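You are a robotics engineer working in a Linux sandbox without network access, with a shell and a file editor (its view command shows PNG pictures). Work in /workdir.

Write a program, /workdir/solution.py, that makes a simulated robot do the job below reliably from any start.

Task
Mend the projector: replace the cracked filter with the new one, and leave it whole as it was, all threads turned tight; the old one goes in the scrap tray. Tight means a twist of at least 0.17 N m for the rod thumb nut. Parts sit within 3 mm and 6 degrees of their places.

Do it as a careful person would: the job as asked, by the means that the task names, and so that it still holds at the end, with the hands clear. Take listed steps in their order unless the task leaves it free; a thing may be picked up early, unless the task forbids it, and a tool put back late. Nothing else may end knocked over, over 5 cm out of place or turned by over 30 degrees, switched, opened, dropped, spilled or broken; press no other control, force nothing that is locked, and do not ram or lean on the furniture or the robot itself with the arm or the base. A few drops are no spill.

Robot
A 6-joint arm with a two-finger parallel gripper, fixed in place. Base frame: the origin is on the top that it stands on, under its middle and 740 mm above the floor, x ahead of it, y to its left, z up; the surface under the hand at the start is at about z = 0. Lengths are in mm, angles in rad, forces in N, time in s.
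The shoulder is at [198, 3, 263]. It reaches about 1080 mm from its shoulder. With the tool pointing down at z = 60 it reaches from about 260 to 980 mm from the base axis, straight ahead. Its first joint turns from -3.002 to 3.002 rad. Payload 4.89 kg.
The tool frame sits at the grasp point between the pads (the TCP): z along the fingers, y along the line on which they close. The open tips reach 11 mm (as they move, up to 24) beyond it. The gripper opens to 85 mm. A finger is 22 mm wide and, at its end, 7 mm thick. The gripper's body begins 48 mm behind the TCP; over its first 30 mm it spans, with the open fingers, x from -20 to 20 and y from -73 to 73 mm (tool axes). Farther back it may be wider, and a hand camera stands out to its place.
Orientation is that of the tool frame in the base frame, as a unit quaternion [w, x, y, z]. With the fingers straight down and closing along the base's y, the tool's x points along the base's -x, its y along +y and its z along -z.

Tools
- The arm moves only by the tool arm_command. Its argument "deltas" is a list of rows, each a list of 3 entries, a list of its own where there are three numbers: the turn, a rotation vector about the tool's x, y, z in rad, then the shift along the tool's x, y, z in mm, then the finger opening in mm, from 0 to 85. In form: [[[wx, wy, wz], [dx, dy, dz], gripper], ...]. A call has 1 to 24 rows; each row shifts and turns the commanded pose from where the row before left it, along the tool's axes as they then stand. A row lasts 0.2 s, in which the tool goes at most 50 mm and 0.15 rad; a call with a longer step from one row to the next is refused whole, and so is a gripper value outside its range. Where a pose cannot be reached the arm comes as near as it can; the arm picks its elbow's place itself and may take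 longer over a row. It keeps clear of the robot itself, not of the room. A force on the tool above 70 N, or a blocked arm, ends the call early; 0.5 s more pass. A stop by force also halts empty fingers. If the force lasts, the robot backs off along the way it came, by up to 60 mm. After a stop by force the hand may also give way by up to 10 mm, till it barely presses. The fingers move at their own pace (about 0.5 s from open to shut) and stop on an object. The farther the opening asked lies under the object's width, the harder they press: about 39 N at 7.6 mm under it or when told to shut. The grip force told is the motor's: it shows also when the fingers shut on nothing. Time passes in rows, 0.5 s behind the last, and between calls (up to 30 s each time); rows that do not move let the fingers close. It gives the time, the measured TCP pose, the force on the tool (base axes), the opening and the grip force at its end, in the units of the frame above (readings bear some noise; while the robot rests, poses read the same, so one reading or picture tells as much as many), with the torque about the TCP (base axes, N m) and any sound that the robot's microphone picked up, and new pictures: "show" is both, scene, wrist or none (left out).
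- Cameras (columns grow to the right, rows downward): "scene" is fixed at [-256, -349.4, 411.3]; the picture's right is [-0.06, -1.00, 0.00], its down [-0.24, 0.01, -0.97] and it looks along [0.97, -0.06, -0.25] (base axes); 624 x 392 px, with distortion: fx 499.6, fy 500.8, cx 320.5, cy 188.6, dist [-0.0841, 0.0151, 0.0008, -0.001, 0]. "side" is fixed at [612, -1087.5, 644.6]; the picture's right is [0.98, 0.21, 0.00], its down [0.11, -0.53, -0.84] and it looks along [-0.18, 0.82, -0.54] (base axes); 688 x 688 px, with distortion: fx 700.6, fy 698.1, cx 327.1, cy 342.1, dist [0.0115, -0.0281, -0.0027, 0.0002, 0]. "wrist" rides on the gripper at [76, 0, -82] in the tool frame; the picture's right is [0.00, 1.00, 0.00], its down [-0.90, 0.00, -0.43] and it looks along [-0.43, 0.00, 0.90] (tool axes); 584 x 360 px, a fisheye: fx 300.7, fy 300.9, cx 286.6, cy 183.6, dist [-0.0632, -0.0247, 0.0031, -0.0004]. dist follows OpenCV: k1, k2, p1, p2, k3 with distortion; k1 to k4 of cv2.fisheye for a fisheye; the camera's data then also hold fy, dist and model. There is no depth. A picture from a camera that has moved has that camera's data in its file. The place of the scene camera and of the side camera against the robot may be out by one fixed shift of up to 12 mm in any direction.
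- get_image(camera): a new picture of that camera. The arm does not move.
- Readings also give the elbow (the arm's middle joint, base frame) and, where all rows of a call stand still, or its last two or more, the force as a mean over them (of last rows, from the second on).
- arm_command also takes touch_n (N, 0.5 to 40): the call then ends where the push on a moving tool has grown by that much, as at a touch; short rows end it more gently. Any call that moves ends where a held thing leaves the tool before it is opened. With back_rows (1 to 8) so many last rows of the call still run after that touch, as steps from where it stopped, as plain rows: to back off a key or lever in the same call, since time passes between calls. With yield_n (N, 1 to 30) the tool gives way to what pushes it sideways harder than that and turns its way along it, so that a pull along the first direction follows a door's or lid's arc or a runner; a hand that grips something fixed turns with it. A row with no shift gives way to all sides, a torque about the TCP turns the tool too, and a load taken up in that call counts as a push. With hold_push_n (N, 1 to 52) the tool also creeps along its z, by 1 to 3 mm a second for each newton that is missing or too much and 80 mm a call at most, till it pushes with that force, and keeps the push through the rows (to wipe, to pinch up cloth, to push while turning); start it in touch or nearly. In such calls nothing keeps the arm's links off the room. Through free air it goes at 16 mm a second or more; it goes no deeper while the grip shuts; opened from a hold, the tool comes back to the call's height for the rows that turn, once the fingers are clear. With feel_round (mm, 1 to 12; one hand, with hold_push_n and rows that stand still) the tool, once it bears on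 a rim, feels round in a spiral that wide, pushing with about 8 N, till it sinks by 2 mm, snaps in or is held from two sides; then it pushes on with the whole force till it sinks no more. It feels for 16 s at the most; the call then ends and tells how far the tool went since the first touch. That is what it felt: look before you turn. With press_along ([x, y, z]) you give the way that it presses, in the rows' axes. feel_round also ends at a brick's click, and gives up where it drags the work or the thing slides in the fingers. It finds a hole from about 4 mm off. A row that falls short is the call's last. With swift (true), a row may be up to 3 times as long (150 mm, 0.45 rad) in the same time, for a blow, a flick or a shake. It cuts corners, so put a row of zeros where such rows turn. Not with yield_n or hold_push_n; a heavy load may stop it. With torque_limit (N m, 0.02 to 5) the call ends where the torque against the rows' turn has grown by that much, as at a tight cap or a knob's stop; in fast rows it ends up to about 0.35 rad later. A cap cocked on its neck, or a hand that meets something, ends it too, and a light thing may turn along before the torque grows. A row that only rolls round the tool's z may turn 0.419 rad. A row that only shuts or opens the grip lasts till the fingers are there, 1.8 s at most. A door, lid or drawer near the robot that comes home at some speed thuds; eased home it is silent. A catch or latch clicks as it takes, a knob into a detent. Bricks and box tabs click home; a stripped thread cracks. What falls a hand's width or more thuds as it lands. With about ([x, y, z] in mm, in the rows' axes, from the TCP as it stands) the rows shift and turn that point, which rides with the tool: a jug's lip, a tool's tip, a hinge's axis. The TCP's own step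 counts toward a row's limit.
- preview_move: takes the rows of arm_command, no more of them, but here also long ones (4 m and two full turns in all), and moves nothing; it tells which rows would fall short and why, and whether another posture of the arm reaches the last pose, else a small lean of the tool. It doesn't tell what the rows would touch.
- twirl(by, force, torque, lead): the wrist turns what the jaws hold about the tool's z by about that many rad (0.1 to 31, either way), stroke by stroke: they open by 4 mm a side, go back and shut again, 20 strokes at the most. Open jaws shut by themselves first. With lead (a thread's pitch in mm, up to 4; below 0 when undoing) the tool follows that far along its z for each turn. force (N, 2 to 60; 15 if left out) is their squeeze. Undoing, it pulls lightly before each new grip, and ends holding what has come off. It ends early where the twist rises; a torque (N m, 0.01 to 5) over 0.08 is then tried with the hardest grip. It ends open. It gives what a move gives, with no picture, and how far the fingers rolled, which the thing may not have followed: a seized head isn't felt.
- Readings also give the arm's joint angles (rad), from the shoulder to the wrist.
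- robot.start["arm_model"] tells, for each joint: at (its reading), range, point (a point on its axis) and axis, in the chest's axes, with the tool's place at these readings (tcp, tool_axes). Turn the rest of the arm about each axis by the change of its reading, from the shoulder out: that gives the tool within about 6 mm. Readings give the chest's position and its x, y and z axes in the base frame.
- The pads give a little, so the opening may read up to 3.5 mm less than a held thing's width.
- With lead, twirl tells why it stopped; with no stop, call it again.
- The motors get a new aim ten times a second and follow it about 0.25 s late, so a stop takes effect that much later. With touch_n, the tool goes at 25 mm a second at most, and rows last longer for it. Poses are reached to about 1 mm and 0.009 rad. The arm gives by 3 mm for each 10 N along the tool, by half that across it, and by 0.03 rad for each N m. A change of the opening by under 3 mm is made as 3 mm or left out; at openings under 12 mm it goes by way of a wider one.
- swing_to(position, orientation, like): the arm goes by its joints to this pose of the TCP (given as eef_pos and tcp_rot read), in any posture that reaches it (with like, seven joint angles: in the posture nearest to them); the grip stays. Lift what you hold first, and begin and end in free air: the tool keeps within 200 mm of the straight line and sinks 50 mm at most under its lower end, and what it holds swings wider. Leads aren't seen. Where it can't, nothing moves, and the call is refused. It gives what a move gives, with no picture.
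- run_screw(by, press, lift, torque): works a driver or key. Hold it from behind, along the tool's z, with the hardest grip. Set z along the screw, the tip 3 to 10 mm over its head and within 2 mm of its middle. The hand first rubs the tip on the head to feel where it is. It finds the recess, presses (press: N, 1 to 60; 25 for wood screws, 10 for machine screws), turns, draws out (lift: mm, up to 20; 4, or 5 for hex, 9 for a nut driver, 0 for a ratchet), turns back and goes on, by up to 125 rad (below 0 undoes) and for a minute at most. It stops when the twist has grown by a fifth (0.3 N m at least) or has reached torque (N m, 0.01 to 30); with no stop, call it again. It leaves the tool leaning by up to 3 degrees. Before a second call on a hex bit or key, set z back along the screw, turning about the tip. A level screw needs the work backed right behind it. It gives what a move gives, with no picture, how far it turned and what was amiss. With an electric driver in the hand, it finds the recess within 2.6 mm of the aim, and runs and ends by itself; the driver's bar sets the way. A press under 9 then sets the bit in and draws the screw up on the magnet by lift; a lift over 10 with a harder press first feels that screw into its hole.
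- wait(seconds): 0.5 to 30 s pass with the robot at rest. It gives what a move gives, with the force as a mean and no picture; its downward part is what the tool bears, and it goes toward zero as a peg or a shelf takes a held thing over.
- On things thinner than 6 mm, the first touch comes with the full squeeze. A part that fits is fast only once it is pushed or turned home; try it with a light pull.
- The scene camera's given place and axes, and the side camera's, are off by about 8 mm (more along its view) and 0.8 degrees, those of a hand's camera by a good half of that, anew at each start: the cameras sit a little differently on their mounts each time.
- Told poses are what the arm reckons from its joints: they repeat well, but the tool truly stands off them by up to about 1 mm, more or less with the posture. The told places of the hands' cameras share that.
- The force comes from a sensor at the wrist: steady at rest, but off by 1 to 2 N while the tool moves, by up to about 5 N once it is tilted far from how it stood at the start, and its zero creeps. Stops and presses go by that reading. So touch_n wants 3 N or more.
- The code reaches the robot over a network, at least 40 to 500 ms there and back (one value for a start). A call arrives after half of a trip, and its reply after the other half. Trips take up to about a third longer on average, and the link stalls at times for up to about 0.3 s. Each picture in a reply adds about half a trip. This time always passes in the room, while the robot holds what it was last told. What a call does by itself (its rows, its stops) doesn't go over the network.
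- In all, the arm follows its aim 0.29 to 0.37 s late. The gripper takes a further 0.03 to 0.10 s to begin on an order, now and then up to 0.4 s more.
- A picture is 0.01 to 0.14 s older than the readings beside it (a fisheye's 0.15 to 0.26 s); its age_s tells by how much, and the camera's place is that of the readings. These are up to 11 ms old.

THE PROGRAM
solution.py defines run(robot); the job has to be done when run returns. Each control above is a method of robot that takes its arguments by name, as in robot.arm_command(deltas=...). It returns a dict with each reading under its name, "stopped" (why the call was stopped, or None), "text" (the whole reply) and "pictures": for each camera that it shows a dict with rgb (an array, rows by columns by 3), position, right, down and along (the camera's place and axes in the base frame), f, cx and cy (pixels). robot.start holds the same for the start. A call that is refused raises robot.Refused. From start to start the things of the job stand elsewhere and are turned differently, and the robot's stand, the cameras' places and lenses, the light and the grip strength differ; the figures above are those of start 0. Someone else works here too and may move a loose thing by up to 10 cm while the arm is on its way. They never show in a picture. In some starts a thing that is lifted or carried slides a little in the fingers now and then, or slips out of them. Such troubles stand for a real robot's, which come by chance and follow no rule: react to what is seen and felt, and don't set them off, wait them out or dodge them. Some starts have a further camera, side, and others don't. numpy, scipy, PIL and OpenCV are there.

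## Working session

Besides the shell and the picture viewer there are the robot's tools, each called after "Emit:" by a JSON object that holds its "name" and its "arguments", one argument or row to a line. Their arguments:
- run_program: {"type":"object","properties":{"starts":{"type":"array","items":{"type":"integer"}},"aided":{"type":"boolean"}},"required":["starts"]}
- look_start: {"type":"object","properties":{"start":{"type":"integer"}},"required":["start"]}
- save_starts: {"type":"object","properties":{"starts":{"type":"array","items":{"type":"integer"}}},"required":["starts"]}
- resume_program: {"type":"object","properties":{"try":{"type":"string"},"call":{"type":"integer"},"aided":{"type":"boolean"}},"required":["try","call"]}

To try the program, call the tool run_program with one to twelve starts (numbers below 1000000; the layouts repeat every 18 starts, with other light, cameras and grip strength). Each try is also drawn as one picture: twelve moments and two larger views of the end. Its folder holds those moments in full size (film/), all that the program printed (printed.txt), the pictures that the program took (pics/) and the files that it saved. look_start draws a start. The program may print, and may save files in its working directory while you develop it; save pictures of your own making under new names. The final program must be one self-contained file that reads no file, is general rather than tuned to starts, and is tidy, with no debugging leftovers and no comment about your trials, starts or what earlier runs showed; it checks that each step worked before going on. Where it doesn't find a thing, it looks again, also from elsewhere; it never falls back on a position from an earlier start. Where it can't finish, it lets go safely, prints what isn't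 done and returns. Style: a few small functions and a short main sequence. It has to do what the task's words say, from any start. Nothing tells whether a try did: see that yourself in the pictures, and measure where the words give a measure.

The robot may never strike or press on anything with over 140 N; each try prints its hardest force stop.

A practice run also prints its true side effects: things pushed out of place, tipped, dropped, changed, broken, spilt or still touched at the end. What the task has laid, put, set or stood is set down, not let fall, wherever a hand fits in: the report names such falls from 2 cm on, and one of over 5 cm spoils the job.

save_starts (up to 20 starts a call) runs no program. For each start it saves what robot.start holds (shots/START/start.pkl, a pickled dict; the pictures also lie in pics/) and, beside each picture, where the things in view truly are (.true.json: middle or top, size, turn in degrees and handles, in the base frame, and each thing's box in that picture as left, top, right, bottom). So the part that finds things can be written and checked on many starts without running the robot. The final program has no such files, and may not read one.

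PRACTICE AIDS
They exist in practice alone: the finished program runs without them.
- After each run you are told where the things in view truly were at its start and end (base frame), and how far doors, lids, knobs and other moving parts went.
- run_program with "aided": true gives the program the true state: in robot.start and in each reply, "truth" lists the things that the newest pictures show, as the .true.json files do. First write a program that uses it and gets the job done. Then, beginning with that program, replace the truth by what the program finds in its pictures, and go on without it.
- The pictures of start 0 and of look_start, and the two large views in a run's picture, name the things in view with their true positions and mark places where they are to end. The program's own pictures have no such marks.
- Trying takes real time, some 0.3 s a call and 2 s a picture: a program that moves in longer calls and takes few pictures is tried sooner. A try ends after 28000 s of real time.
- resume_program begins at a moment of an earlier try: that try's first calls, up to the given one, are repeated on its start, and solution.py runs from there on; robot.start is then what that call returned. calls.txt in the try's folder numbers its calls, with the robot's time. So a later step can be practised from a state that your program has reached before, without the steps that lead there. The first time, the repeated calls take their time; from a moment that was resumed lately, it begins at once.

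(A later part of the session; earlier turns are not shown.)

```bash
cd /workdir; grep -v "PREVIEW\|on rods\|twirl" runs/016_start24/log.txt | sed 's/array//g' | cut -c1-250 | awk '/travel/{last=$0; next} /STOP|SETBACK/{if(last)print last; last=""}{print}' | sed -n 18,150p; tail -5 runs/016_start24/printed.txt
```

```text
#121 587s costs [0.25] 0 0.25
#124 591s hover 1.0 [-0.15  0.12 -0.12] [ 525.42 -302.51  100.49] [135.01   0.  ]
#128 597s straddle 0.39 [-0.02 -0.09 -0.39]
#129 598s grip 44.0 34.7 [-1.2, -0.7, 1.2]
#130 601s costs [6.8] 0 6.8
#132 603s SOUND {'heard': 'thud'}
#132 603s INDUCED DROP [655.4, -366.6, 69.9]
#131 601s travel [149, 149, 149, 149, 149, 149, 70, 70, 70] [ 677.13 -376.94   69.91]
#132 603s SETBACK the part slipped out of the fingers
#132 603s == scrap_filter []
#150 631s seen scrap tray TRAY [ 679.57 -378.48    0.  ] [  0.   135.01] 0.6 lead [ 525.48 -302.62]
#150 631s TRUTH [['new filte', [594.0, -249.0, 9.0], 146.0, 0], ['rod thumb', [410.0, -200.0, 8.0], -5.0, 0], ['rod thumb', [580.0, -469.0, 8.0], -45.0, 0], ['cracked f', [644.0, -359.0, 25.0], -42.0, 16]]
#168 660s seen cracked filter FILTER [ 641.99 -357.7    15.71] [ 16.2  138.41] 0.98 lead [ 655.86 -360.58]
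#168 660s TRUTH [['new filte', [594.0, -249.0, 9.0], 146.0, 0], ['rod thumb', [410.0, -200.0, 8.0], -5.0, 0], ['rod thumb', [580.0, -469.0, 8.0], -45.0, 0], ['cracked f', [644.0, -359.0, 25.0], -42.0, 16]]
#169 663s costs [0.37 0.   0.39] 1 0.0
#172 667s hover 0.94 [ 0.31 -0.74 -0.66] [ 629.16 -346.57   44.73] [138.41   0.  ]
#174 671s straddle 0.17 [0.04 0.07 0.17]
#175 673s grip 44.0 42.2 [-0.8, -0.5, 1.2]
#176 676s costs [0.   0.   0.24 0.01 0.09 0.01 0.01 0.01 0.02 0.02 0.04 0.02 0.19 0.03] 0 0.0
#180 683s set down -0.37 [478.5, -443.1, 24.8] 16.41
#182 685s == scrap_filter []
#191 699s seen scrap tray TRAY [ 677.66 -376.98    0.  ] [  0.   135.04] 1.0 lead [ 699.05 -389.03]
#191 699s TRUTH [['new filte', [594.0, -249.0, 9.0], 146.0, 0], ['rod thumb', [410.0, -200.0, 8.0], -5.0, 0], ['rod thumb', [580.0, -469.0, 8.0], -45.0, 0], ['cracked f', [490.0, -464.0, 9.0], -60.0, 0]]
#209 728s seen cracked filter FILTER [ 593.91 -249.99   -0.09] [  0.67 146.1 ] 1.0 lead [ 594.07 -250.8 ]
#209 728s seen cracked filter FILTER [ 593.91 -249.99   -0.1 ] [  0.67 146.1 ] 1.0 lead [ 594.07 -250.8 ]
#218 756s seen cracked filter FILTER [ 490.1  -464.82   -0.08] [  0.07 120.29] 0.99 lead [ 486.64 -461.22]
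#218 756s TRUTH [['new filte', [594.0, -249.0, 9.0], 146.0, 0], ['rod thumb', [410.0, -200.0, 8.0], -5.0, 0], ['rod thumb', [580.0, -469.0, 8.0], -45.0, 0], ['cracked f', [490.0, -464.0, 9.0], -60.0, 0]]
#219 758s costs [0.] 0 0.0
#222 762s hover 0.89 [ 0.64 -1.2  -1.52] [ 490.11 -464.82   24.22] [120.29   0.  ]
#227 769s straddle 0.18 [ 0.39 -0.48  0.18]
#228 770s grip 44.0 34.7 [-0.7, 0.4, 1.0]
#220 758s travel [66, 66, 66, 66, 66, 66, 66, 66, 66, 66, 66, 66, 66] [ 490.11 -464.82   66.22]
#229 772s STOP stopped in row 10: the held thing left the tool; the commanded pose is now the measured one [490.4, -464.5, 60.8]
#229 772s SETBACK the part slipped out of the fingers
#229 772s == scrap_filter []
#238 786s seen scrap tray TRAY [ 677.73 -376.86    0.  ] [  0.   135.08] 0.89 lead [ 689.95 -374.1 ]
#238 786s TRUTH [['new filte', [594.0, -249.0, 9.0], 146.0, 0], ['rod thumb', [410.0, -200.0, 8.0], -5.0, 0], ['rod thumb', [580.0, -469.0, 8.0], -45.0, 0], ['cracked f', [486.0, -466.0, 9.0], -60.0, 0]]
#256 815s seen cracked filter FILTER [ 594.1  -250.06   -0.75] [  0.72 145.97] 0.99 lead [ 594.05 -250.4 ]
#256 815s seen cracked filter FILTER [ 594.1  -250.06   -0.75] [  0.72 145.97] 0.99 lead [ 594.05 -250.4 ]
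#265 840s seen cracked filter FILTER [ 485.66 -467.05   -0.45] [  0.12 119.46] 0.99 lead [ 483.02 -462.99]
#265 840s TRUTH [['new filte', [594.0, -249.0, 9.0], 146.0, 0], ['rod thumb', [410.0, -200.0, 8.0], -5.0, 0], ['rod thumb', [580.0, -469.0, 8.0], -45.0, 0], ['cracked f', [486.0, -466.0, 9.0], -60.0, 0]]
#266 844s costs [0.15] 0 0.15
#269 848s hover 0.91 [ 0.63 -0.89 -1.16] [ 485.65 -467.03   23.85] [119.46   0.  ]
#274 855s straddle 0.15 [-0.15 -0.47  0.15]
#275 856s grip 44.0 35.0 [-1.2, 0.0, 0.7]
#276 859s costs [6.95] 0 6.95
#279 863s hover 0.6 [ 1.25 -1.36 -0.67] [ 677.67 -376.91   28.25] [135.08   0.36]
#280 866s INDUCED DROP [678.5, -377.6, 32.7]
#277 859s travel [66, 66, 66, 66, 66, 66, 66, 66, 66, 66, 66, 70] [ 677.67 -376.91   70.25]
#280 866s SETBACK the part slipped out of the fingers
#280 866s == scrap_filter []
#311 914s seen scrap tray TRAY [ 637.94 -346.65    0.  ] [  0.   159.62] 0.52 lead [ 635.8 -330.1]
#311 914s TRUTH [['new filte', [594.0, -249.0, 9.0], 146.0, 0], ['rod thumb', [410.0, -200.0, 8.0], -5.0, 0], ['rod thumb', [580.0, -469.0, 8.0], -45.0, 0], ['cracked f', [652.0, -355.0, 19.0], -21.0, 7]]
#329 943s seen cracked filter FILTER [ 652.17 -354.8     9.66] [  7.27 159.4 ] 0.98 lead [ 659.31 -356.6 ]
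#329 943s TRUTH [['new filte', [594.0, -249.0, 9.0], 146.0, 0], ['rod thumb', [410.0, -200.0, 8.0], -5.0, 0], ['rod thumb', [580.0, -469.0, 8.0], -45.0, 0], ['cracked f', [652.0, -355.0, 19.0], -21.0, 7]]
#330 947s costs [0.38 0.34 0.37] 1 0.34
#333 951s hover 0.96 [ 0.26 -0.42 -0.7 ] [ 633.22 -348.75   31.46] [159.4   0. ]
#339 959s straddle 5.14 [ 0.48 -0.55  5.14]
#340 961s grip 44.9 42.0 [-1.4, -0.1, 3.4]
#341 964s costs [0.   0.   0.   0.01 0.01 0.06 0.01 0.6  0.48 0.45 0.84 0.39 0.19 0.49] 0 0.0
#345 972s set down 0.12 [453.2, -515.7, 26.6] 7.37
#347 974s == scrap_filter []
#365 1002s seen scrap tray TRAY [ 636.58 -346.9     0.  ] [  0.   160.06] 0.64 lead [ 802.02 -285.75]
#365 1002s TRUTH [['new filte', [594.0, -249.0, 9.0], 146.0, 0], ['rod thumb', [410.0, -200.0, 8.0], -5.0, 0], ['rod thumb', [580.0, -469.0, 8.0], -45.0, 0], ['cracked f', [460.0, -535.0, 9.0], -65.0, 0]]
#383 1032s seen cracked filter FILTER [ 593.85 -250.08    0.05] [  0.43 146.02] 0.97 lead [ 594.02 -250.44]
#383 1032s seen cracked filter FILTER [ 593.85 -250.09    0.05] [  0.42 146.02] 0.97 lead [ 594.02 -250.44]
#392 1060s seen cracked filter FILTER [ 460.05 -535.77   -0.37] [  0.11 115.11] 0.99 lead [ 459.97 -535.81]
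#392 1060s TRUTH [['new filte', [594.0, -249.0, 9.0], 146.0, 0], ['rod thumb', [410.0, -200.0, 8.0], -5.0, 0], ['rod thumb', [580.0, -469.0, 8.0], -45.0, 0], ['cracked f', [460.0, -535.0, 9.0], -65.0, 0]]
#393 1063s costs [0.] 0 0.0
#396 1068s hover 0.89 [ 0.47 -0.99 -1.27] [ 460.07 -535.77   23.93] [115.11   0.  ]
#401 1074s straddle 0.67 [-0.57  0.37  0.67]
#402 1076s grip 44.0 36.7 [-0.5, -0.3, 0.7]
#403 1078s costs [4.63 4.24] 1 4.24
#405 1080s INDUCED DROP [519.7, -487.7, 66.2]
#404 1078s travel [66, 66, 66, 66, 66, 66, 66, 66, 66, 66, 66, 76, 101, 101, 101, 66, 66, 66, 71] [ 636.91 -346.83   70.97]
#405 1080s SETBACK the part slipped out of the fingers
#405 1080s == scrap_filter []
#480 1183s travel [380, 380, 380, 380, 380, 380, 380, 380, 380, 380, 380, 380, 380, 380, 380, 380] [540.92 262.73 380.  ]
#481 1186s STOP stopped in row 13: the force on the tool passed its limit at 72 N (the readings are from after the stop); the commanded pose is now the measured one [593.1, 194.7, 383.4]
#481 1186s TRUTH [['new filte', [594.0, -249.0, 9.0], 146.0, 0], ['rod thumb', [410.0, -200.0, 8.0], -5.0, 0], ['rod thumb', [580.0, -469.0, 8.0], -45.0, 0], ['cracked f', [497.0, -508.0, 9.0], -86.0, 0]]
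#481 1186s SETBACK the arm was stopped on its way
#481 1186s == scrap_filter []
#484 1195s TRUTH [['new filte', [594.0, -249.0, 9.0], 146.0, 0], ['rod thumb', [410.0, -200.0, 8.0], -5.0, 0], ['rod thumb', [580.0, -469.0, 8.0], -45.0, 0], ['cracked f', [497.0, -508.0, 9.0], -86.0, 0]]
#482 1186s travel [300, 300, 300, 300, 300, 300, 280, 312, 312, 312, 311, 311, 311, 310, 310, 310, 305, 305, 305, 305, 305, 305, 221, 206, 111, 100, 100] [ 640.36 -351.21  100.  ]
#484 1195s SETBACK the arm was stopped on its way
#484 1195s == scrap_filter []
#559 1296s travel [380, 380, 380, 380, 380, 380, 380, 380, 380, 380, 380, 380, 380, 380, 380, 380] [540.92 262.73 380.  ]
#560 1299s STOP stopped in row 13: the force on the tool passed its limit at 70 N (the readings are from after the stop); the commanded pose is now the measured one [593.8, 193.9, 383.8]
#560 1299s TRUTH [['new filte', [594.0, -249.0, 9.0], 146.0, 0], ['rod thumb', [410.0, -200.0, 8.0], -5.0, 0], ['rod thumb', [580.0, -469.0, 8.0], -45.0, 0], ['cracked f', [497.0, -508.0, 9.0], -86.0, 0]]
#560 1299s SETBACK the arm was stopped on its way
#560 1299s == scrap_filter []
#563 1307s TRUTH [['new filte', [594.0, -249.0, 9.0], 146.0, 0], ['rod thumb', [410.0, -200.0, 8.0], -5.0, 0], ['rod thumb', [580.0, -469.0, 8.0], -45.0, 0], ['cracked f', [497.0, -508.0, 9.0], -86.0, 0]]
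#561 1299s travel [299, 300, 300, 300, 299, 299, 278, 312, 312, 312, 312, 311, 311, 311, 310, 310, 304, 305, 305, 305, 305, 305, 221, 206, 111, 100, 100] [ 640.63 -351.41  100.  ]
#563 1307s SETBACK the arm was stopped on its way
#563 1307s == scrap_filter []
#638 1408s travel [380, 380, 380, 380, 380, 380, 380, 380, 380, 380, 380, 380, 380, 380, 380, 380] [540.92 262.73 380.  ]
#639 1411s STOP stopped in row 14: the force on the tool passed its limit at 71 N (the readings are from after the stop); the commanded pose is now the measured one [587.8, 201.7, 383.5]
#639 1411s TRUTH [['new filte', [594.0, -249.0, 9.0], 146.0, 0], ['rod thumb', [410.0, -200.0, 8.0], -5.0, 0], ['rod thumb', [580.0, -469.0, 8.0], -45.0, 0], ['cracked f', [497.0, -508.0, 9.0], -86.0, 0]]
#639 1411s SETBACK the arm was stopped on its way
#639 1411s == scrap_filter []
#642 1419s TRUTH [['new filte', [594.0, -249.0, 9.0], 146.0, 0], ['rod thumb', [410.0, -200.0, 8.0], -5.0, 0], ['rod thumb', [580.0, -469.0, 8.0], -45.0, 0], ['cracked f', [497.0, -508.0, 9.0], -86.0, 0]]
#640 1411s travel [300, 300, 299, 299, 299, 299, 279, 293, 312, 312, 312, 312, 312, 311, 311, 311, 310, 304, 305, 305, 305, 305, 285, 221, 206, 111, 100, 100] [ 640.13 -351.05  100.  ]
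#642 1419s SETBACK the arm was stopped on its way
#642 1419s == scrap_filter []
#717 1520s travel [380, 380, 380, 380, 380, 380, 380, 380, 380, 380, 380, 380, 380, 380, 380, 380] [540.92 262.73 380.  ]
#718 1524s STOP stopped in row 13: the force on the tool passed its limit at 73 N (the readings are from after the stop); the commanded pose is now the measured one [594.8, 195.5, 382.9]
#718 1524s TRUTH [['new filte', [594.0, -249.0, 9.0], 146.0, 0], ['rod thumb', [410.0, -200.0, 8.0], -5.0, 0], ['rod thumb', [580.0, -469.0, 8.0], -45.0, 0], ['cracked f', [497.0, -508.0, 9.0], -86.0, 0]]
#718 1524s SETBACK the arm was stopped on its way
#718 1524s == scrap_filter []
#721 1532s TRUTH [['new filte', [594.0, -249.0, 9.0], 146.0, 0], ['rod thumb', [410.0, -200.0, 8.0], -5.0, 0], ['rod thumb', [580.0, -469.0, 8.0], -45.0, 0], ['cracked f', [497.0, -508.0, 9.0], -86.0, 0]]
#719 1524s travel [300, 300, 300, 300, 300, 300, 280, 312, 312, 312, 311, 311, 311, 310, 310, 310, 305, 305, 305, 305, 305, 285, 221, 206, 111, 100, 100] [ 639.84 -351.71  100.  ]
#721 1532s SETBACK the arm was stopped on its way
#721 1532s == scrap_filter []
#796 1633s travel [380, 380, 380, 380, 380, 380, 380, 380, 380, 380, 380, 380, 380, 380, 380, 380] [540.92 262.73 380.  ]
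#797 1636s STOP stopped in row 13: the force on the tool passed its limit at 70 N (the readings are from after the stop); the commanded pose is now the measured one [601.4, 184.3, 382.5]
#797 1636s TRUTH [['new filte', [594.0, -249.0, 9.0], 146.0, 0], ['rod thumb', [410.0, -200.0, 8.0], -5.0, 0], ['rod thumb', [580.0, -469.0, 8.0], -45.0, 0], ['cracked f', [497.0, -508.0, 9.0], -86.0, 0]]
#797 1636s SETBACK the arm was stopped on its way
#797 1636s == scrap_filter []
#800 1644s TRUTH [['new filte', [594.0, -249.0, 9.0], 146.0, 0], ['rod thumb', [410.0, -200.0, 8.0], -5.0, 0], ['rod thumb', [580.0, -469.0, 8.0], -45.0, 0], ['cracked f', [497.0, -508.0, 9.0], -86.0, 0]]
#798 1636s travel [300, 300, 300, 300, 300, 300, 311, 312, 312, 312, 311, 311, 311, 310, 310, 310, 305, 305, 305, 305, 305, 221, 206, 111, 100, 100] [ 639.78 -350.38  100.  ]
#800 1644s SETBACK the arm was stopped on its way
#800 1644s == scrap_filter []
#875 1744s travel [380, 380, 380, 380, 380, 380, 380, 380, 380, 380, 380, 380, 380, 380, 380, 380] [540.92 262.73 380.  ]
#876 1748s STOP stopped in row 13: the force on the tool passed its limit at 73 N (the readings are from after the stop); the commanded pose is now the measured one [598.1, 190.8, 383.5]
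#876 1748s TRUTH [['new filte', [594.0, -249.0, 9.0], 146.0, 0], ['rod thumb', [410.0, -200.0, 8.0], -5.0, 0], ['rod thumb', [580.0, -469.0, 8.0], -45.0, 0], ['cracked f', [497.0, -508.0, 9.0], -86.0, 0]]
#876 1748s SETBACK the arm was stopped on its way
#876 1748s == scrap_filter []
#879 1756s TRUTH [['new filte', [594.0, -249.0, 9.0], 146.0, 0], ['rod thumb', [410.0, -200.0, 8.0], -5.0, 0], ['rod thumb', [580.0, -469.0, 8.0], -45.0, 0], ['cracked f', [497.0, -508.0, 9.0], -86.0, 0]]
#877 1748s travel [301, 301, 300, 300, 300, 300, 278, 312, 312, 312, 311, 311, 311, 310, 310, 310, 310, 305, 305, 305, 305, 285, 221, 206, 111, 100, 100] [ 640.26 -351.42  100.  ]
#879 1756s SETBACK the arm was stopped on its way
#879 1756s == scrap_filter []
#954 1856s travel [380, 380, 380, 380, 380, 380, 380, 380, 380, 380, 380, 380, 380, 380, 380, 380] [540.92 262.73 380.  ]
#955 1860s STOP stopped in row 13: the force on the tool passed its limit at 71 N (the readings are from after the stop); the commanded pose is now the measured one [597.0, 192.0, 383.5]
scrap filter: the arm was stopped on its way
scrap filter: the arm was stopped on its way
scrap filter: the arm was stopped on its way
scrap filter: the arm was stopped on its way
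scrap filter: the arm was stopped on its way
```

View /workdir/runs/016_start24/film.png

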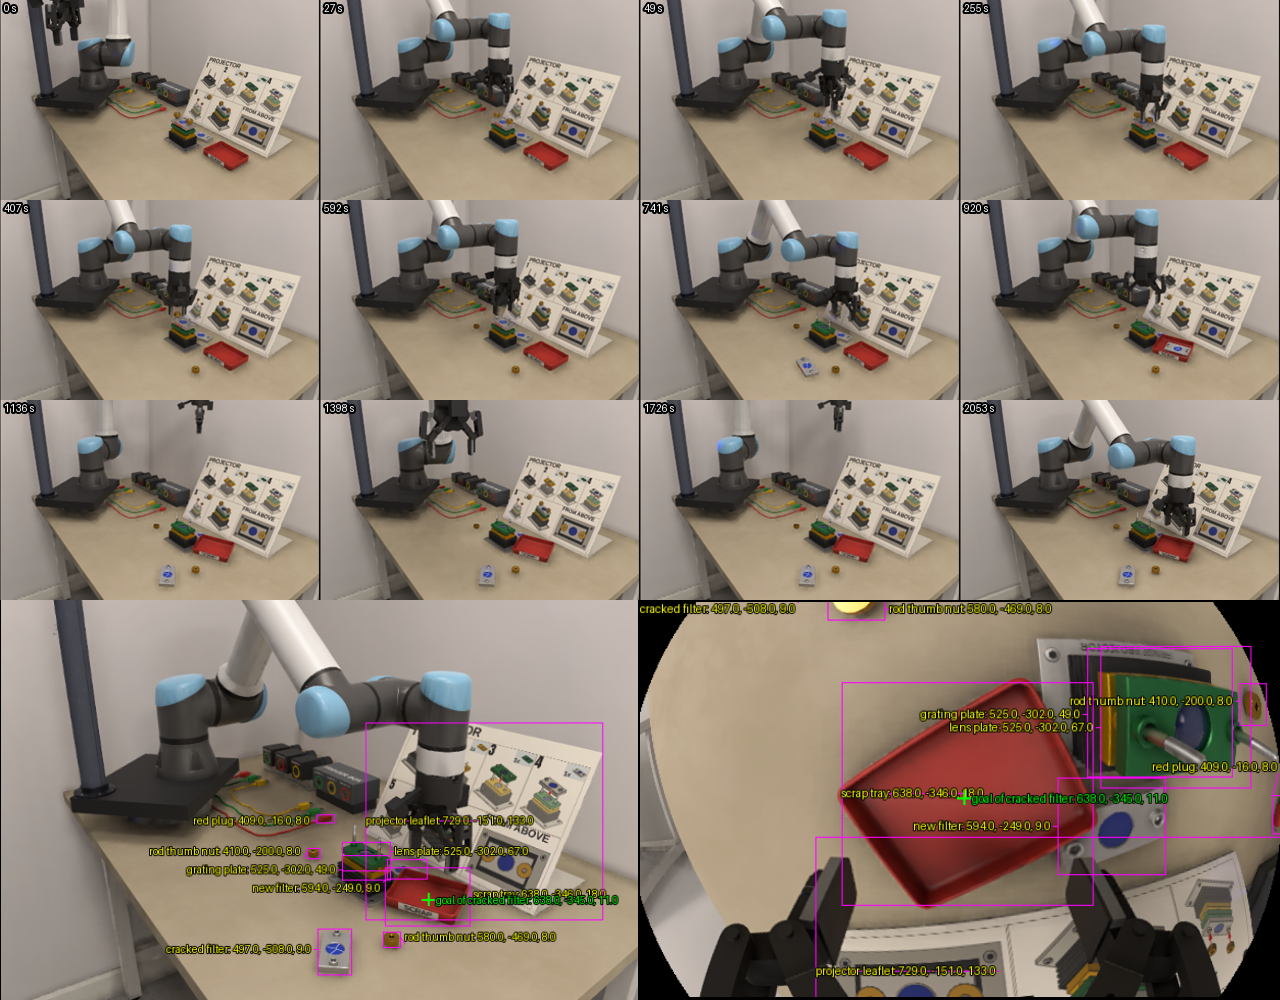

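```bash
cd /workdir && sed -n '/^28[0-4] /p;/^48[0-4] /p' runs/016_start24/trace.txt | cut -c1-330; tail -4 runs/016_start24/trace.txt | cut -c1-300; tail -3 runs/016_start24/calls.txt | cut -c1-300; for s in 32 29; do echo ---- $s; grep -v "PREVIEW\|on rods\|twirl\|travel\|==\|SOUND" runs/016_start$s/log.txt | sed 's/array//g' | cut -c1-215 | sed "s/\['new filte/[N/; s/\['rod thumb'/[n/g; s/\['cracked f'/[C/" | awk -v s=$s '{n++; if(s==29&&n>82)exit; print}'; done
```

```text
280 arm_command {'deltas': (11, 69), 'touch_n': 6.0} {'stopped': "stopped in row 11: the force on the tool changed by as much as was asked; the commanded pose now lies on the row's line, as far along as the tool got", 'clock': 865.9, 'eef_pos': [678.5, -377.6, 32.7], 'tcp_rot': [0.002, 0.384, 0.923, -0.001], 'wrist_force': [-0.8
281 preview_move every row is in reach
282 arm_command {'deltas': (13, 85.0)} {'stopped': None, 'clock': 869.3, 'eef_pos': [689.9, -374.1, 203.7], 'tcp_rot': [-0.001, 0.763, 0.647, 0.0], 'wrist_force': [-1.0, -0.2, -0.9], 'moment': [0.01, -0.17, -0.02], 'grip_width': 86.0, 'finger_force': 0.1}
283 arm_command {'deltas': (1, 85.0), 'show': 'wrist'} {'stopped': None, 'clock': 870.2, 'eef_pos': [689.8, -374.2, 203.8], 'tcp_rot': [-0.001, 0.763, 0.647, 0.0], 'wrist_force': [-1.1, -0.6, -1.1], 'mean force': [-1.04, -0.47, -1.04], 'moment': [0.07, -0.18, -0.01], 'grip_width': 86.0, 'finger_force': 0.1}
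284 preview_move every row is in reach
480 preview_move every row is in reach
481 arm_command {'deltas': (16, 85.0)} {'stopped': 'stopped in row 13: the force on the tool passed its limit at 72 N (the readings are from after the stop); the commanded pose is now the measured one', 'clock': 1186.4, 'eef_pos': [593.1, 194.7, 383.4], 'tcp_rot': [0.04, -0.145, 0.986, 0.074], 'wrist_force': [-0.1, -1.3, 0.3], '
482 preview_move every row is in reach
483 arm_command {'deltas': (24, 85.0)} {'stopped': None, 'clock': 1192.0, 'eef_pos': [678.7, -236.5, 318.6], 'tcp_rot': [0.023, 0.615, 0.788, -0.01], 'wrist_force': [-0.7, -0.2, -0.1], 'moment': [0.02, -0.1, -0.01], 'grip_width': 85.2, 'finger_force': 0.1, 'stops so far': '1, the hardest at 72 N'}
484 arm_command {'deltas': (10, 85.0)} {'stopped': None, 'clock': 1194.7, 'eef_pos': [645.7, -360.1, 117.5], 'tcp_rot': [0.009, 0.76, 0.65, -0.015], 'wrist_force': [-0.1, -0.4, 0.2], 'moment': [0.04, -0.02, -0.01], 'grip_width': 85.2, 'finger_force': 0.0, 'stops so far': '1, the hardest at 72 N'}
1045 arm_command {'deltas': (11, 85.0)} {'stopped': None, 'clock': 2050.6, 'eef_pos': [640.1, -350.6, 99.7], 'tcp_rot': [0.001, -0.323, 0.946, 0.002], 'wrist_force': [-1.4, 0.1, -1.1], 'moment': [-0.03, -0.19, -0.02], 'grip_width': 85.2, 'finger_force': 0.1, 'stops so far': '8, the hardest at 73 N'}
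   truth [('new filter', [594.0, -249.0, 9.0], 146.0, 0), ('rod thumb nut', [410.0, -200.0, 8.0], -5.0, 0), ('rod thumb nut', [580.0, -469.0, 8.0], -45.0, 0), ('cracked filter', [497.0, -508.0, 9.0], -86.0, 0), ('scrap tray', None, -20.0, None), ('scrap tray', [638.0, -346.0, 18.0], -20.0, 7)]
1046 arm_command {'deltas': (1, 85.0), 'show': 'wrist'} {'stopped': None, 'clock': 2053.2, 'eef_pos': [640.1, -350.6, 99.8], 'tcp_rot': [0.001, -0.323, 0.946, 0.002], 'wrist_force': [-1.0, -0.4, -1.0], 'mean force': [-0.99, -0.19, -0.88], 'moment': [0.04, -0.13, -0.02], 'grip_width': 85.2, 'finger_f
   truth [('new filter', [594.0, -249.0, 9.0], 146.0, 0), ('rod thumb nut', [410.0, -200.0, 8.0], -5.0, 0), ('rod thumb nut', [580.0, -469.0, 8.0], -45.0, 0), ('cracked filter', [497.0, -508.0, 9.0], -86.0, 0), ('scrap tray', None, -20.0, None), ('scrap tray', [638.0, -346.0, 18.0], -20.0, 7)]
1044 2017.7 s preview_move
1045 2050.6 s arm_command
1046 2053.2 s arm_command
---- 32
#27 33s cal 6 [ -1.65  -0.47 -10.58] [-8.23 -2.14  3.32] [384.61 -89.86] 135.05 0.94
#44 60s straddle 0.72 [-0.57  0.08  0.72]
#48 252s grip 24.4 40.9 [0.4, 0.1, -1.0]
#49 254s costs [0.   0.   0.   0.01 0.01 0.01 0.01 0.01 0.02 0.02 0.02 0.02 0.02 0.03] 0 0.0
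#51 258s INDUCED DROP [456.3, -205.5, 68.0]
#51 258s SETBACK the part slipped out of the fingers
#77 297s straddle 0.25 [0.26 0.34 0.25]
#81 491s grip 24.4 40.5 [0.2, -0.2, -0.7]
#82 492s costs [0.58 0.22 0.7  0.19 0.76 0.26 0.66 0.05 0.07 0.03 0.09 0.04 0.34 0.06] 9 0.03
#84 497s INDUCED DROP [313.5, -200.1, 89.3]
#84 497s SETBACK the part slipped out of the fingers
#102 526s seen scrap tray TRAY [ 536.51 -164.17    0.  ] [  0.   135.01] 1.0 lead [ 540.51 -164.28]
#102 526s TRUTH [[N', [345.0, -270.0, 9.0], 7.0, 0], [n, [325.0, -180.0, 8.0], 1.0, 0], [n, [448.0, -187.0, 8.0], 32.0, 0], [C, [384.0, -90.0, 85.0], -45.0, 0]]
#112 542s costs [0.25] 0 0.25
#115 547s hover 1.0 [ 0.19 -0.2  -0.25] [384.78 -89.88  99.75] [135.05   0.  ]
#118 552s straddle 0.45 [ 0.22 -0.02  0.45]
#119 554s grip 43.9 33.6 [0.3, -0.5, 0.4]
#120 557s costs [6.8] 0 6.8
#123 561s hover 0.6 [ 1.71 -1.53 -0.16] [ 536.62 -164.18   28.75] [135.01   0.16]
#125 565s set down -0.65 [536.8, -164.6, 28.1] 0.16
#136 581s seen scrap tray TRAY [ 536.7  -164.37    0.  ] [  0.   135.01] 0.99 lead [ 542.75 -179.14]
#136 581s TRUTH [[N', [345.0, -270.0, 9.0], 7.0, 0], [n, [325.0, -180.0, 8.0], 1.0, 0], [n, [448.0, -187.0, 8.0], 32.0, 0], [C, [536.0, -164.0, 13.0], -45.0, 0]]
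#154 612s seen cracked filter FILTER [ 536.63 -164.21    4.06] [  0.79 134.9 ] 0.99 lead [ 539.95 -164.89]
#154 612s TRUTH [[N', [345.0, -270.0, 9.0], 7.0, 0], [n, [325.0, -180.0, 8.0], 1.0, 0], [n, [448.0, -187.0, 8.0], 32.0, 0], [C, [536.0, -164.0, 13.0], -45.0, 0]]
#172 644s seen new filter FILTER [ 536.74 -164.23    4.02] [  0.7  134.85] 0.98 lead [ 539.81 -165.13]
#190 678s seen new filter FILTER [ 346.17 -270.56   -0.35] [0.42 6.76] 0.99 lead [ 342.47 -274.79]
#190 678s TRUTH [[N', [345.0, -270.0, 9.0], 7.0, 0], [n, [325.0, -180.0, 8.0], 1.0, 0], [n, [448.0, -187.0, 8.0], 32.0, 0], [C, [536.0, -164.0, 13.0], -45.0, 0]]
#191 680s costs [0.25 0.25] 0 0.25
#195 684s hover 0.98 [0.06 0.19 0.06] [ 346.15 -270.61   23.95] [-173.24    0.  ]
#197 688s straddle 0.05 [-0.05  0.21  0.05]
#198 690s grip 43.9 33.4 [-0.7, -0.2, 0.0]
#202 697s in hand [ 0.03  0.38 23.71] 0.08 0.8 was [ 0.03  0.04 24.25]
#205 702s slide on -0.02 [-0.13 -0.28] [-0.6, 0.5, 1.9]
#234 746s seen nut NUT [ 448.54 -187.36    0.32] [0.26 0.01] 0.88 lead [ 449.86 -187.72]
#234 746s TRUTH [[N', [384.0, -90.0, 85.0], -45.0, 0], [n, [325.0, -180.0, 8.0], 1.0, 0], [n, [448.0, -187.0, 8.0], 32.0, 0], [C, [536.0, -164.0, 13.0], -45.0, 0]]
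#235 749s costs [0.27 0.17 0.27 0.42 0.16 0.26 0.5 ] 4 0.16
#238 755s hover 1.0 [ 0.2  -0.06 -0.38] [ 448.54 -187.4    26.66] [67.54  0.  ]
#240 759s straddle 0.24 [-0.44 -0.2   0.24]
#241 761s grip 24.4 40.4 [0.2, -0.5, 0.2]
#244 767s INDUCED DROP [413.3, -120.9, 151.5]
#244 767s SETBACK the part slipped out of the fingers
#262 794s seen nut NUT [ 471.3  -129.96   12.9 ] [ 88.7  -76.09] 0.81 lead [ 465.86 -131.21]
#262 794s TRUTH [[N', [384.0, -90.0, 85.0], -45.0, 0], [n, [325.0, -180.0, 8.0], 1.0, 0], [n, [463.0, -131.0, 13.0], -80.0, 90], [C, [536.0, -164.0, 13.0], -45.0, 0]]
#263 796s costs [1.05 1.02 1.29 1.29 0.87 0.66 0.7  0.66 1.   1.   0.59 0.42 0.54 0.53] 17 0.35
#268 808s hover 0.66 [-2.42 -0.02 -4.31] [ 463.41 -131.26   31.43] [-7.83  0.  ]
#271 812s straddle 13.57 [ 0.19 -0.44 13.57]
#272 814s grip 0.0 31.7 [-0.6, 1.7, 11.7]
#274 817s SETBACK the part could not be lifted
#292 845s seen nut NUT [474.62 -95.32  11.18] [  91.74 -118.11] 0.71 lead [468.25 -93.58]
#292 845s TRUTH [[N', [384.0, -90.0, 85.0], -45.0, 0], [n, [325.0, -180.0, 8.0], 1.0, 0], [n, [466.0, -94.0, 13.0], 82.0, 90], [C, [538.0, -158.0, 13.0], -47.0, 0]]
#293 848s costs [1.02 0.74 1.2  0.67 0.52 0.74 0.28 0.26 0.4 ] 7 0.26
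#296 851s hover 0.42 [ 0.65  0.29 -2.03] [466.72 -94.1   29.28] [-171.58    0.  ]
#296 851s SETBACK the thing is not where it was seen
#314 880s seen nut NUT [474.73 -95.18  10.76] [ 91.97 -91.25] 0.62 lead [468.03 -93.12]
#314 880s TRUTH [[N', [384.0, -90.0, 85.0], -45.0, 0], [n, [325.0, -180.0, 8.0], 1.0, 0], [n, [466.0, -94.0, 13.0], 82.0, 90], [C, [538.0, -158.0, 13.0], -47.0, 0]]
#315 882s costs [1.02 0.59 0.7  0.46 1.22 0.89 0.7  0.33 0.72 0.33 0.75 0.51 0.29 0.26] 13 0.26
#320 897s hover 0.73 [-2.6   0.64 -0.6 ] [466.82 -94.01  28.83] [-8.47  0.  ]
#324 903s straddle 0.23 [-0.02  0.11 -0.23]
#325 904s grip 24.4 41.2 [0.7, 0.5, 2.7]
#326 907s costs [0.5  0.72 1.09 0.64 1.89 0.38 2.   0.16 0.02 0.47 0.02 0.04 0.02 0.03] 8 0.02
#331 920s set down -1.03 [420.2, -242.4, 26.6] 34.38
#351 951s seen nut NUT [ 414.76 -241.8    -0.04] [1.65 0.15] 0.95 lead [ 417.15 -239.32]
#351 951s TRUTH [[N', [384.0, -90.0, 85.0], -45.0, 0], [n, [325.0, -180.0, 8.0], 1.0, 0], [n, [414.0, -241.0, 8.0], -73.0, 0], [C, [538.0, -158.0, 13.0], -47.0, 0]]
#352 954s costs [0.   0.15 0.   0.01 0.01 0.01 0.01] 0 0.0
#355 958s hover 0.74 [-0.69  0.73  1.39] [ 414.6  -241.63   26.31] [127.68   0.  ]
#357 962s straddle 0.39 [-0.3  -0.17  0.39]
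#358 963s grip 24.7 35.1 [-0.2, -0.5, 0.5]
#361 968s INDUCED DROP [416.8, -175.5, 148.9]
#361 968s SETBACK the part slipped out of the fingers
#380 997s seen nut NUT [ 426.81 -196.36   11.19] [88.02 80.34] 0.72 lead [ 435.78 -198.72]
#380 997s TRUTH [[N', [384.0, -90.0, 85.0], -45.0, 0], [n, [325.0, -180.0, 8.0], 1.0, 0], [n, [433.0, -198.0, 13.0], -108.0, 90], [C, [538.0, -158.0, 13.0], -47.0, 0]]
#381 999s costs [0.03 0.04 0.05 0.06 0.04 0.04 0.05 0.05 0.08 0.08 0.04 0.04 0.12 0.13] 0 0.03
#384 1004s hover 0.97 [-0.17  0.95  0.68] [ 444.52 -201.51   28.31] [163.77  34.38]
#388 1010s straddle 1.11 [ 0.58  0.01 -1.11]
#389 1011s grip 25.2 41.2 [-0.2, -0.2, 1.5]
#390 1014s costs [0.   0.   0.   0.01 0.01 0.01 0.01 0.01 0.02 0.02 0.02 0.02 0.02 0.04] 0 0.0
#394 1023s set down 1.15 [478.6, -296.9, 27.4] 34.38
#414 1053s seen nut NUT [ 482.05 -299.94    0.39] [ 4.65 -0.78] 0.92 lead [ 482.81 -299.14]
#414 1053s TRUTH [[N', [384.0, -90.0, 85.0], -45.0, 0], [n, [325.0, -180.0, 8.0], 1.0, 0], [n, [481.0, -299.0, 8.0], -93.0, 0], [C, [538.0, -158.0, 13.0], -47.0, 0]]
#415 1057s costs [0.15 0.   0.   0.01 0.01 0.01 0.01] 1 0.0
#418 1061s hover 1.0 [ 0.65  0.5  -1.9 ] [ 481.8  -299.34   26.71] [164.09   0.  ]
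#422 1067s straddle 0.39 [ 0.2  -0.16  0.39]
#423 1068s grip 24.4 33.1 [-0.1, -0.3, 0.7]
#427 1076s in hand [ 0.01  0.18 26.87] -0.32 0.97 was [ 0.11  0.04 26.51]
#430 1080s slide on -0.27 [ 0.24 -0.12] [-0.8, -0.1, 1.3]
#447 1103s straddle 0.09 [ 0.23 -0.12 -0.09]
#479 1323s seen nut NUT [ 326.31 -180.78   -0.08] [5.19 0.28] 0.97 lead [ 327.44 -181.58]
#479 1323s TRUTH [[N', [384.0, -90.0, 85.0], -45.0, 0], [n, [325.0, -180.0, 8.0], 1.0, 0], [n, [408.0, -114.0, 101.0], -155.0, 0], [C, [538.0, -158.0, 13.0], -47.0, 0]]
#480 1326s costs [0.1  0.1  0.04 0.01 0.07 0.01 0.05] 3 0.01
#483 1329s hover 1.0 [ 0.07  0.55 -1.81] [ 325.85 -180.22   26.24] [-169.82    0.  ]
#488 1336s straddle 0.26 [-0.35 -0.08  0.26]
#489 1338s grip 24.4 39.8 [0.0, 0.1, 1.7]
#492 1343s INDUCED DROP [346.2, -132.6, 129.8]
#492 1343s SETBACK the part slipped out of the fingers
#519 1386s seen nut NUT [ 319.32 -235.79   14.55] [178.01 107.83] 0.86 lead [ 319.56 -231.87]
#519 1386s TRUTH [[N', [384.0, -90.0, 85.0], -45.0, 0], [n, [319.0, -235.0, 8.0], 1.0, 180], [n, [408.0, -114.0, 101.0], -155.0, 0], [C, [538.0, -158.0, 13.0], -47.0, 0]]
#520 1388s costs [0.   0.   0.3  0.01 0.31 0.04 0.01 0.01 0.02 0.1  0.02 0.14 0.02 0.03] 0 0.0
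#542 1399s hover 0.0 [0. 0. 0.] [ 329.7  -233.78   28.31] [12.29 34.38]
#542 1399s SETBACK the thing is not where it was seen
#561 1430s seen nut NUT [ 256.69 -224.99   14.78] [178.29 107.77] 0.96 lead [ 256.81 -222.89]
#561 1430s TRUTH [[N', [384.0, -90.0, 85.0], -45.0, 0], [n, [256.0, -225.0, 8.0], 39.0, 180], [n, [408.0, -114.0, 101.0], -155.0, 0], [C, [538.0, -158.0, 13.0], -47.0, 0]]
#562 1434s costs [0.   0.25 0.04 0.12 0.17 0.18 0.01 0.01 0.03 0.02 0.04 0.06 0.02 0.03] 0 0.0
#578 1450s hover 0.72 [-2.67  0.12 -1.26] [ 267.17 -224.94   28.31] [ 1.6  34.38]
#582 1456s straddle 0.29 [-0.07  0.14  0.29]
#583 1457s grip 24.7 40.5 [0.8, 0.3, 1.7]
#584 1460s costs [0.02 0.   0.32 0.01 0.51 0.01 0.26 0.46 0.02 0.88 0.02 0.89 0.02 0.66] 1 0.0
#589 1472s set down 0.14 [322.3, -278.3, 22.9] 57.32
#609 1504s seen nut NUT [ 408.4  -114.21   94.53] [  2.02 172.44] 0.89 lead [ 465.38 -101.59]
#618 1522s seen nut NUT [ 311.27 -271.36   11.48] [91.03 56.29] 0.74 lead [ 304.25 -266.69]
#618 1522s TRUTH [[N', [384.0, -90.0, 85.0], -45.0, 0], [n, [304.0, -266.0, 13.0], -127.0, 90], [n, [408.0, -114.0, 101.0], -155.0, 0], [C, [538.0, -158.0, 13.0], -47.0, 0]]
#619 1524s costs [0.   0.   0.02 0.02 0.01 0.01 0.01 0.01 0.02 0.02 0.02 0.02 0.02 0.03] 0 0.0
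#646 1531s hover 0.87 [ 1.   -0.45 -0.77] [ 302.03 -264.73   29.78] [144.36  17.19]
#648 1535s straddle 0.48 [ 0.17 -0.47 -0.48]
#649 1536s grip 24.7 40.9 [-0.4, -1.0, 0.8]
#650 1539s costs [0.8  0.05 1.09 0.01 1.06 0.01 0.91 0.75 0.05 1.15 0.02 1.14 0.02 1.04] 3 0.01
#654 1547s set down 0.18 [255.7, -319.2, 22.6] 57.3
#674 1579s seen nut NUT [ 408.44 -114.42   94.35] [   2.67 -122.71] 0.82 lead [ 464.41 -101.81]
#699 1622s seen nut NUT [ 245.62 -316.45    0.15] [ 6.35 -0.1 ] 0.75 lead [ 306.19 -267.44]
#699 1622s TRUTH [[N', [384.0, -90.0, 85.0], -45.0, 0], [n, [244.0, -317.0, 8.0], -53.0, 0], [n, [408.0, -114.0, 101.0], -155.0, 0], [C, [538.0, -158.0, 13.0], -47.0, 0]]
#700 1625s costs [0.   0.   0.   0.02 0.01 0.24 0.03] 0 0.0
#703 1630s hover 0.46 [0.02 3.51 7.93] [ 244.94 -317.01   26.45] [99.14  0.  ]
#703 1630s SETBACK the thing is not where it was seen
#737 1688s seen nut NUT [ 408.38 -114.05   94.38] [1.51 0.32] 0.89 lead [ 464.41 -101.81]
#747 1706s seen nut NUT [ 245.65 -316.88   -0.16] [ 5.4  -0.11] 0.73 lead [ 306.19 -267.44]
#747 1706s TRUTH [[N', [384.0, -90.0, 85.0], -45.0, 0], [n, [244.0, -317.0, 8.0], -53.0, 0], [n, [408.0, -114.0, 101.0], -155.0, 0], [C, [538.0, -158.0, 13.0], -47.0, 0]]
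#748 1709s costs [0.15 0.   0.   0.02 0.01 0.24 0.03] 1 0.0
#751 1713s hover 0.65 [-1.49  0.84  3.75] [ 244.99 -317.24   26.15] [133.51   0.  ]
#753 1717s straddle 0.05 [ 0.41 -0.06 -0.05]
#754 1718s grip 24.7 34.4 [0.6, -0.1, 0.4]
#758 1726s in hand [ 0.37  0.3  26.48] -0.04 1.0 was [ 0.2  -0.21 26.16]
#761 1731s slide on -1.28 [0.53 0.16] [0.7, 0.6, 0.7]
#777 1754s straddle 0.35 [-0.24 -0.06  0.35]
---- 29
#28 40s cal 8 [ 0.71  3.44 -2.03] [-0.3  -3.16  3.8 ] [ 207.52 -284.7 ] 89.98 0.89
#44 67s straddle 0.25 [-0.11  0.3   0.25]
#49 283s grip 24.7 33.7 [0.3, 0.5, -0.8]
#50 285s costs [0.   0.   0.   0.01 0.01 0.01 0.01 0.01 0.02 0.02 0.02 0.02 0.02 0.03] 0 0.0
#54 296s set down 0.35 [125.1, -429.9, 26.7] 0.32
#79 337s straddle 0.24 [-0.24  0.4  -0.24]
#83 531s grip 24.7 33.5 [-0.3, 0.1, -0.5]
#84 533s costs [0.   0.   0.   0.01 0.01 0.01 0.01 0.05 0.02 0.1  0.05 0.12 0.09 0.11] 0 0.0
#130 550s set down -0.25 [345.1, -170.4, 26.0] 0.32
#150 584s seen scrap tray TRAY [ 262.4  -444.64    0.  ] [ 0.   89.98] 0.93 lead [ 264.99 -446.82]
#150 584s TRUTH [[N', [337.0, -300.0, 9.0], -89.0, 0], [n, [345.0, -171.0, 8.0], -26.0, 0], [n, [125.0, -430.0, 8.0], 76.0, 0], [C, [208.0, -285.0, 85.0], -90.0, 0]]
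#160 602s costs [0.22] 0 0.22
#163 607s hover 1.0 [ 0.13 -0.11 -0.11] [ 207.52 -284.81   99.97] [89.98  0.  ]
#165 611s straddle 0.43 [-0.02  0.21  0.43]
#166 612s grip 43.9 28.3 [1.6, 0.5, 2.0]
#167 615s costs [6.8] 0 6.8
#169 618s INDUCED DROP [253.9, -413.5, 97.4]
#169 618s SETBACK the part slipped out of the fingers
#178 631s seen scrap tray TRAY [ 262.55 -446.08    0.  ] [ 0.   90.25] 0.9 lead [ 254.18 -458.26]
#178 631s TRUTH [[N', [337.0, -300.0, 9.0], -89.0, 0], [n, [345.0, -171.0, 8.0], -26.0, 0], [n, [125.0, -430.0, 8.0], 76.0, 0], [C, [250.0, -481.0, 20.0], 91.0, 169]]
#196 664s seen cracked filter FILTER [ 336.09 -299.33    0.07] [ 0.61 90.97] 0.92 lead [ 335.75 -299.74]
#205 681s seen cracked filter FILTER [ 336.46 -299.57   -0.78] [ 0.06 90.75] 0.95 lead [ 219.31 -303.54]
#220 704s seen cracked filter FILTER [ 336.11 -299.42   -0.55] [ 0.08 90.87] 0.97 lead [ 215.56 -200.53]
#220 704s seen cracked filter FILTER [ 336.11 -299.42   -0.56] [ 0.07 90.87] 0.97 lead [ 215.56 -200.53]
#229 727s seen cracked filter FILTER_FACE_DOWN [ 249.48 -479.57   29.01] [169.65 -88.98] 0.85 lead [ 263.15 -503.15]
#229 727s TRUTH [[N', [337.0, -300.0, 9.0], -89.0, 0], [n, [345.0, -171.0, 8.0], -26.0, 0], [n, [125.0, -430.0, 8.0], 76.0, 0], [C, [250.0, -481.0, 20.0], 91.0, 169]]
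#230 729s costs [0.32 0.37 0.34 0.17 0.26 0.39 0.48 0.36 0.32] 3 0.17
#233 735s hover 0.65 [-0.08  0.54 -0.08] [ 249.64 -491.39   39.27] [91.02 34.38]
#239 744s straddle 3.83 [-0.04 -0.11  3.83]
#240 746s grip 43.9 33.7 [1.5, 1.5, 8.1]
#241 749s costs [1.58 1.32 1.29 0.71 0.57 0.43 0.01 0.81 0.77 0.65 0.24 0.04 0.36 0.03] 6 0.01
#246 764s set down 3.47 [160.9, -585.0, 28.2] 74.48
#257 782s seen scrap tray TRAY [ 268.08 -446.84    0.  ] [ 0.   91.32] 0.66 lead [ 275.38 -423.99]
#257 782s TRUTH [[N', [337.0, -300.0, 9.0], -89.0, 0], [n, [345.0, -171.0, 8.0], -26.0, 0], [n, [125.0, -430.0, 8.0], 76.0, 0], [C, [223.0, -602.0, 9.0], -15.0, 180]]
#275 815s seen cracked filter FILTER [ 336.12 -299.29    0.06] [ 0.48 90.92] 0.93 lead [ 335.95 -299.75]
#275 815s seen cracked filter FILTER [ 336.12 -299.29    0.06] [ 0.48 90.92] 0.93 lead [ 335.95 -299.75]
#284 833s seen cracked filter FILTER [ 336.15 -299.48   -0.44] [ 0.17 90.8 ] 0.97 lead [ 219.84 -303.8 ]
#317 894s seen cracked filter FILTER_FACE_DOWN [ 222.43 -601.62   17.39] [179.69 -15.01] 0.9 lead [ 228.37 -623.27]
#317 894s TRUTH [[N', [337.0, -300.0, 9.0], -89.0, 0], [n, [345.0, -171.0, 8.0], -26.0, 0], [n, [125.0, -430.0, 8.0], 76.0, 0], [C, [223.0, -602.0, 9.0], -15.0, 180]]
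#318 897s costs [0.   0.5  0.04 0.26 0.11 0.11 0.05 0.65 0.13 0.4  0.22 0.22 0.02 0.36] 0 0.0
#321 901s hover 0.81 [ 0.31 -0.01 -0.38] [ 213.46 -599.26   26.62] [164.99  34.38]
#323 905s straddle 0.62 [ 0.34 -0.24 -0.62]
#324 907s grip 43.9 33.6 [0.8, 1.1, -0.1]
#325 910s costs [1.87 1.47 1.55 0.67 0.94 0.79 0.01 2.03 1.65 1.8  1.42 1.22 1.12 0.13] 6 0.01
#332 928s set down 0.89 [226.2, -597.9, 46.3] 74.49
#346 949s seen scrap tray TRAY [ 268.07 -446.51    0.  ] [ 0.   91.34] 0.73 lead [ 282.02 -438.42]
#346 949s TRUTH [[N', [337.0, -300.0, 9.0], -89.0, 0], [n, [345.0, -171.0, 8.0], -26.0, 0], [n, [125.0, -430.0, 8.0], 76.0, 0], [C, [217.0, -598.0, 9.0], -6.0, 0]]
#364 984s seen cracked filter FILTER [ 216.23 -597.59   -0.03] [  0.74 173.59] 0.99 lead [ 215.76 -597.67]
#364 984s TRUTH [[N', [337.0, -300.0, 9.0], -89.0, 0], [n, [345.0, -171.0, 8.0], -26.0, 0], [n, [125.0, -430.0, 8.0], 76.0, 0], [C, [217.0, -598.0, 9.0], -6.0, 0]]
#365 986s costs [0.22 0.07] 1 0.07
#370 1002s hover 0.98 [-0.08 -0.14 -0.57] [ 216.25 -597.69   24.27] [-6.41  0.  ]
#372 1006s straddle 0.47 [-0.05  0.09 -0.47]
#373 1007s grip 43.9 28.4 [-0.6, 0.2, 0.8]
#374 1010s costs [6.95] 0 6.95
#376 1012s INDUCED DROP [237.5, -551.1, 65.5]
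#376 1012s SETBACK the part slipped out of the fingers
#385 1026s seen scrap tray TRAY [ 267.98 -446.55    0.  ] [ 0.   91.39] 0.93 lead [ 267.46 -441.95]
#385 1026s TRUTH [[N', [337.0, -300.0, 9.0], -89.0, 0], [n, [345.0, -171.0, 8.0], -26.0, 0], [n, [125.0, -430.0, 8.0], 76.0, 0], [C, [223.0, -581.0, 9.0], 6.0, 0]]
#403 1058s seen cracked filter FILTER [ 222.47 -580.29   -0.22] [0.71 6.36] 0.99 lead [ 221.86 -580.32]
#403 1058s TRUTH [[N', [337.0, -300.0, 9.0], -89.0, 0], [n, [345.0, -171.0, 8.0], -26.0, 0], [n, [125.0, -430.0, 8.0], 76.0, 0], [C, [223.0, -581.0, 9.0], 6.0, 0]]
#404 1061s costs [0. 0.] 0 0.0
#407 1068s hover 0.97 [-0.19  0.05 -0.52] [ 222.49 -580.39   24.08] [6.36 0.  ]
#412 1075s straddle 0.62 [-0.19  0.09  0.62]
#413 1077s grip 43.9 28.3 [0.6, 0.6, 0.5]
#414 1080s costs [7.1] 0 7.1
#417 1085s hover 0.6 [ 0.28 -1.46 -0.79] [ 267.83 -446.64   29.02] [91.39  0.16]
#419 1089s set down -0.52 [267.9, -447.2, 28.5] 0.16
#430 1105s seen scrap tray TRAY [ 268.13 -446.48    0.  ] [ 0.  91.4] 0.91 lead [ 266.9 -443. ]
#430 1105s TRUTH [[N', [337.0, -300.0, 9.0], -89.0, 0], [n, [345.0, -171.0, 8.0], -26.0, 0], [n, [125.0, -430.0, 8.0], 76.0, 0], [C, [268.0, -447.0, 13.0], 91.0, 0]]
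#448 1138s seen cracked filter FILTER [ 267.52 -446.67    3.99] [ 0.66 91.15] 0.99 lead [ 269.64 -449.4 ]
#448 1138s TRUTH [[N', [337.0, -300.0, 9.0], -89.0, 0], [n, [345.0, -171.0, 8.0], -26.0, 0], [n, [125.0, -430.0, 8.0], 76.0, 0], [C, [268.0, -447.0, 13.0], 91.0, 0]]
#466 1170s seen new filter FILTER [ 267.45 -446.82    3.85] [ 0.63 91.21] 0.99 lead [ 269.4  -449.55]
#475 1188s seen new filter FILTER [ 336.25 -299.33    0.16] [ 0.62 90.92] 0.93 lead [ 336.1  -299.88]
#475 1188s TRUTH [[N', [337.0, -300.0, 9.0], -89.0, 0], [n, [345.0, -171.0, 8.0], -26.0, 0], [n, [125.0, -430.0, 8.0], 76.0, 0], [C, [268.0, -447.0, 13.0], 91.0, 0]]
#476 1190s costs [0.4 0.4] 0 0.4
#480 1202s hover 0.96 [-0.01 -0.23 -0.61] [ 336.16 -299.35   24.46] [90.92  0.  ]
#482 1206s straddle 0.36 [ 0.34 -0.25 -0.36]
#483 1208s grip 43.9 28.7 [0.0, 0.2, 0.2]
#486 1213s INDUCED DROP [336.2, -298.8, 216.2]
#486 1213s SETBACK the part slipped out of the fingers
#504 1243s seen new filter FILTER [ 267.45 -446.71    4.2 ] [ 0.63 91.16] 0.99 lead [ 269.43 -449.1 ]
#513 1260s seen new filter FILTER [ 335.62 -298.54   -0.04] [ 0.35 90.55] 0.95 lead [ 335.51 -298.9 ]
```

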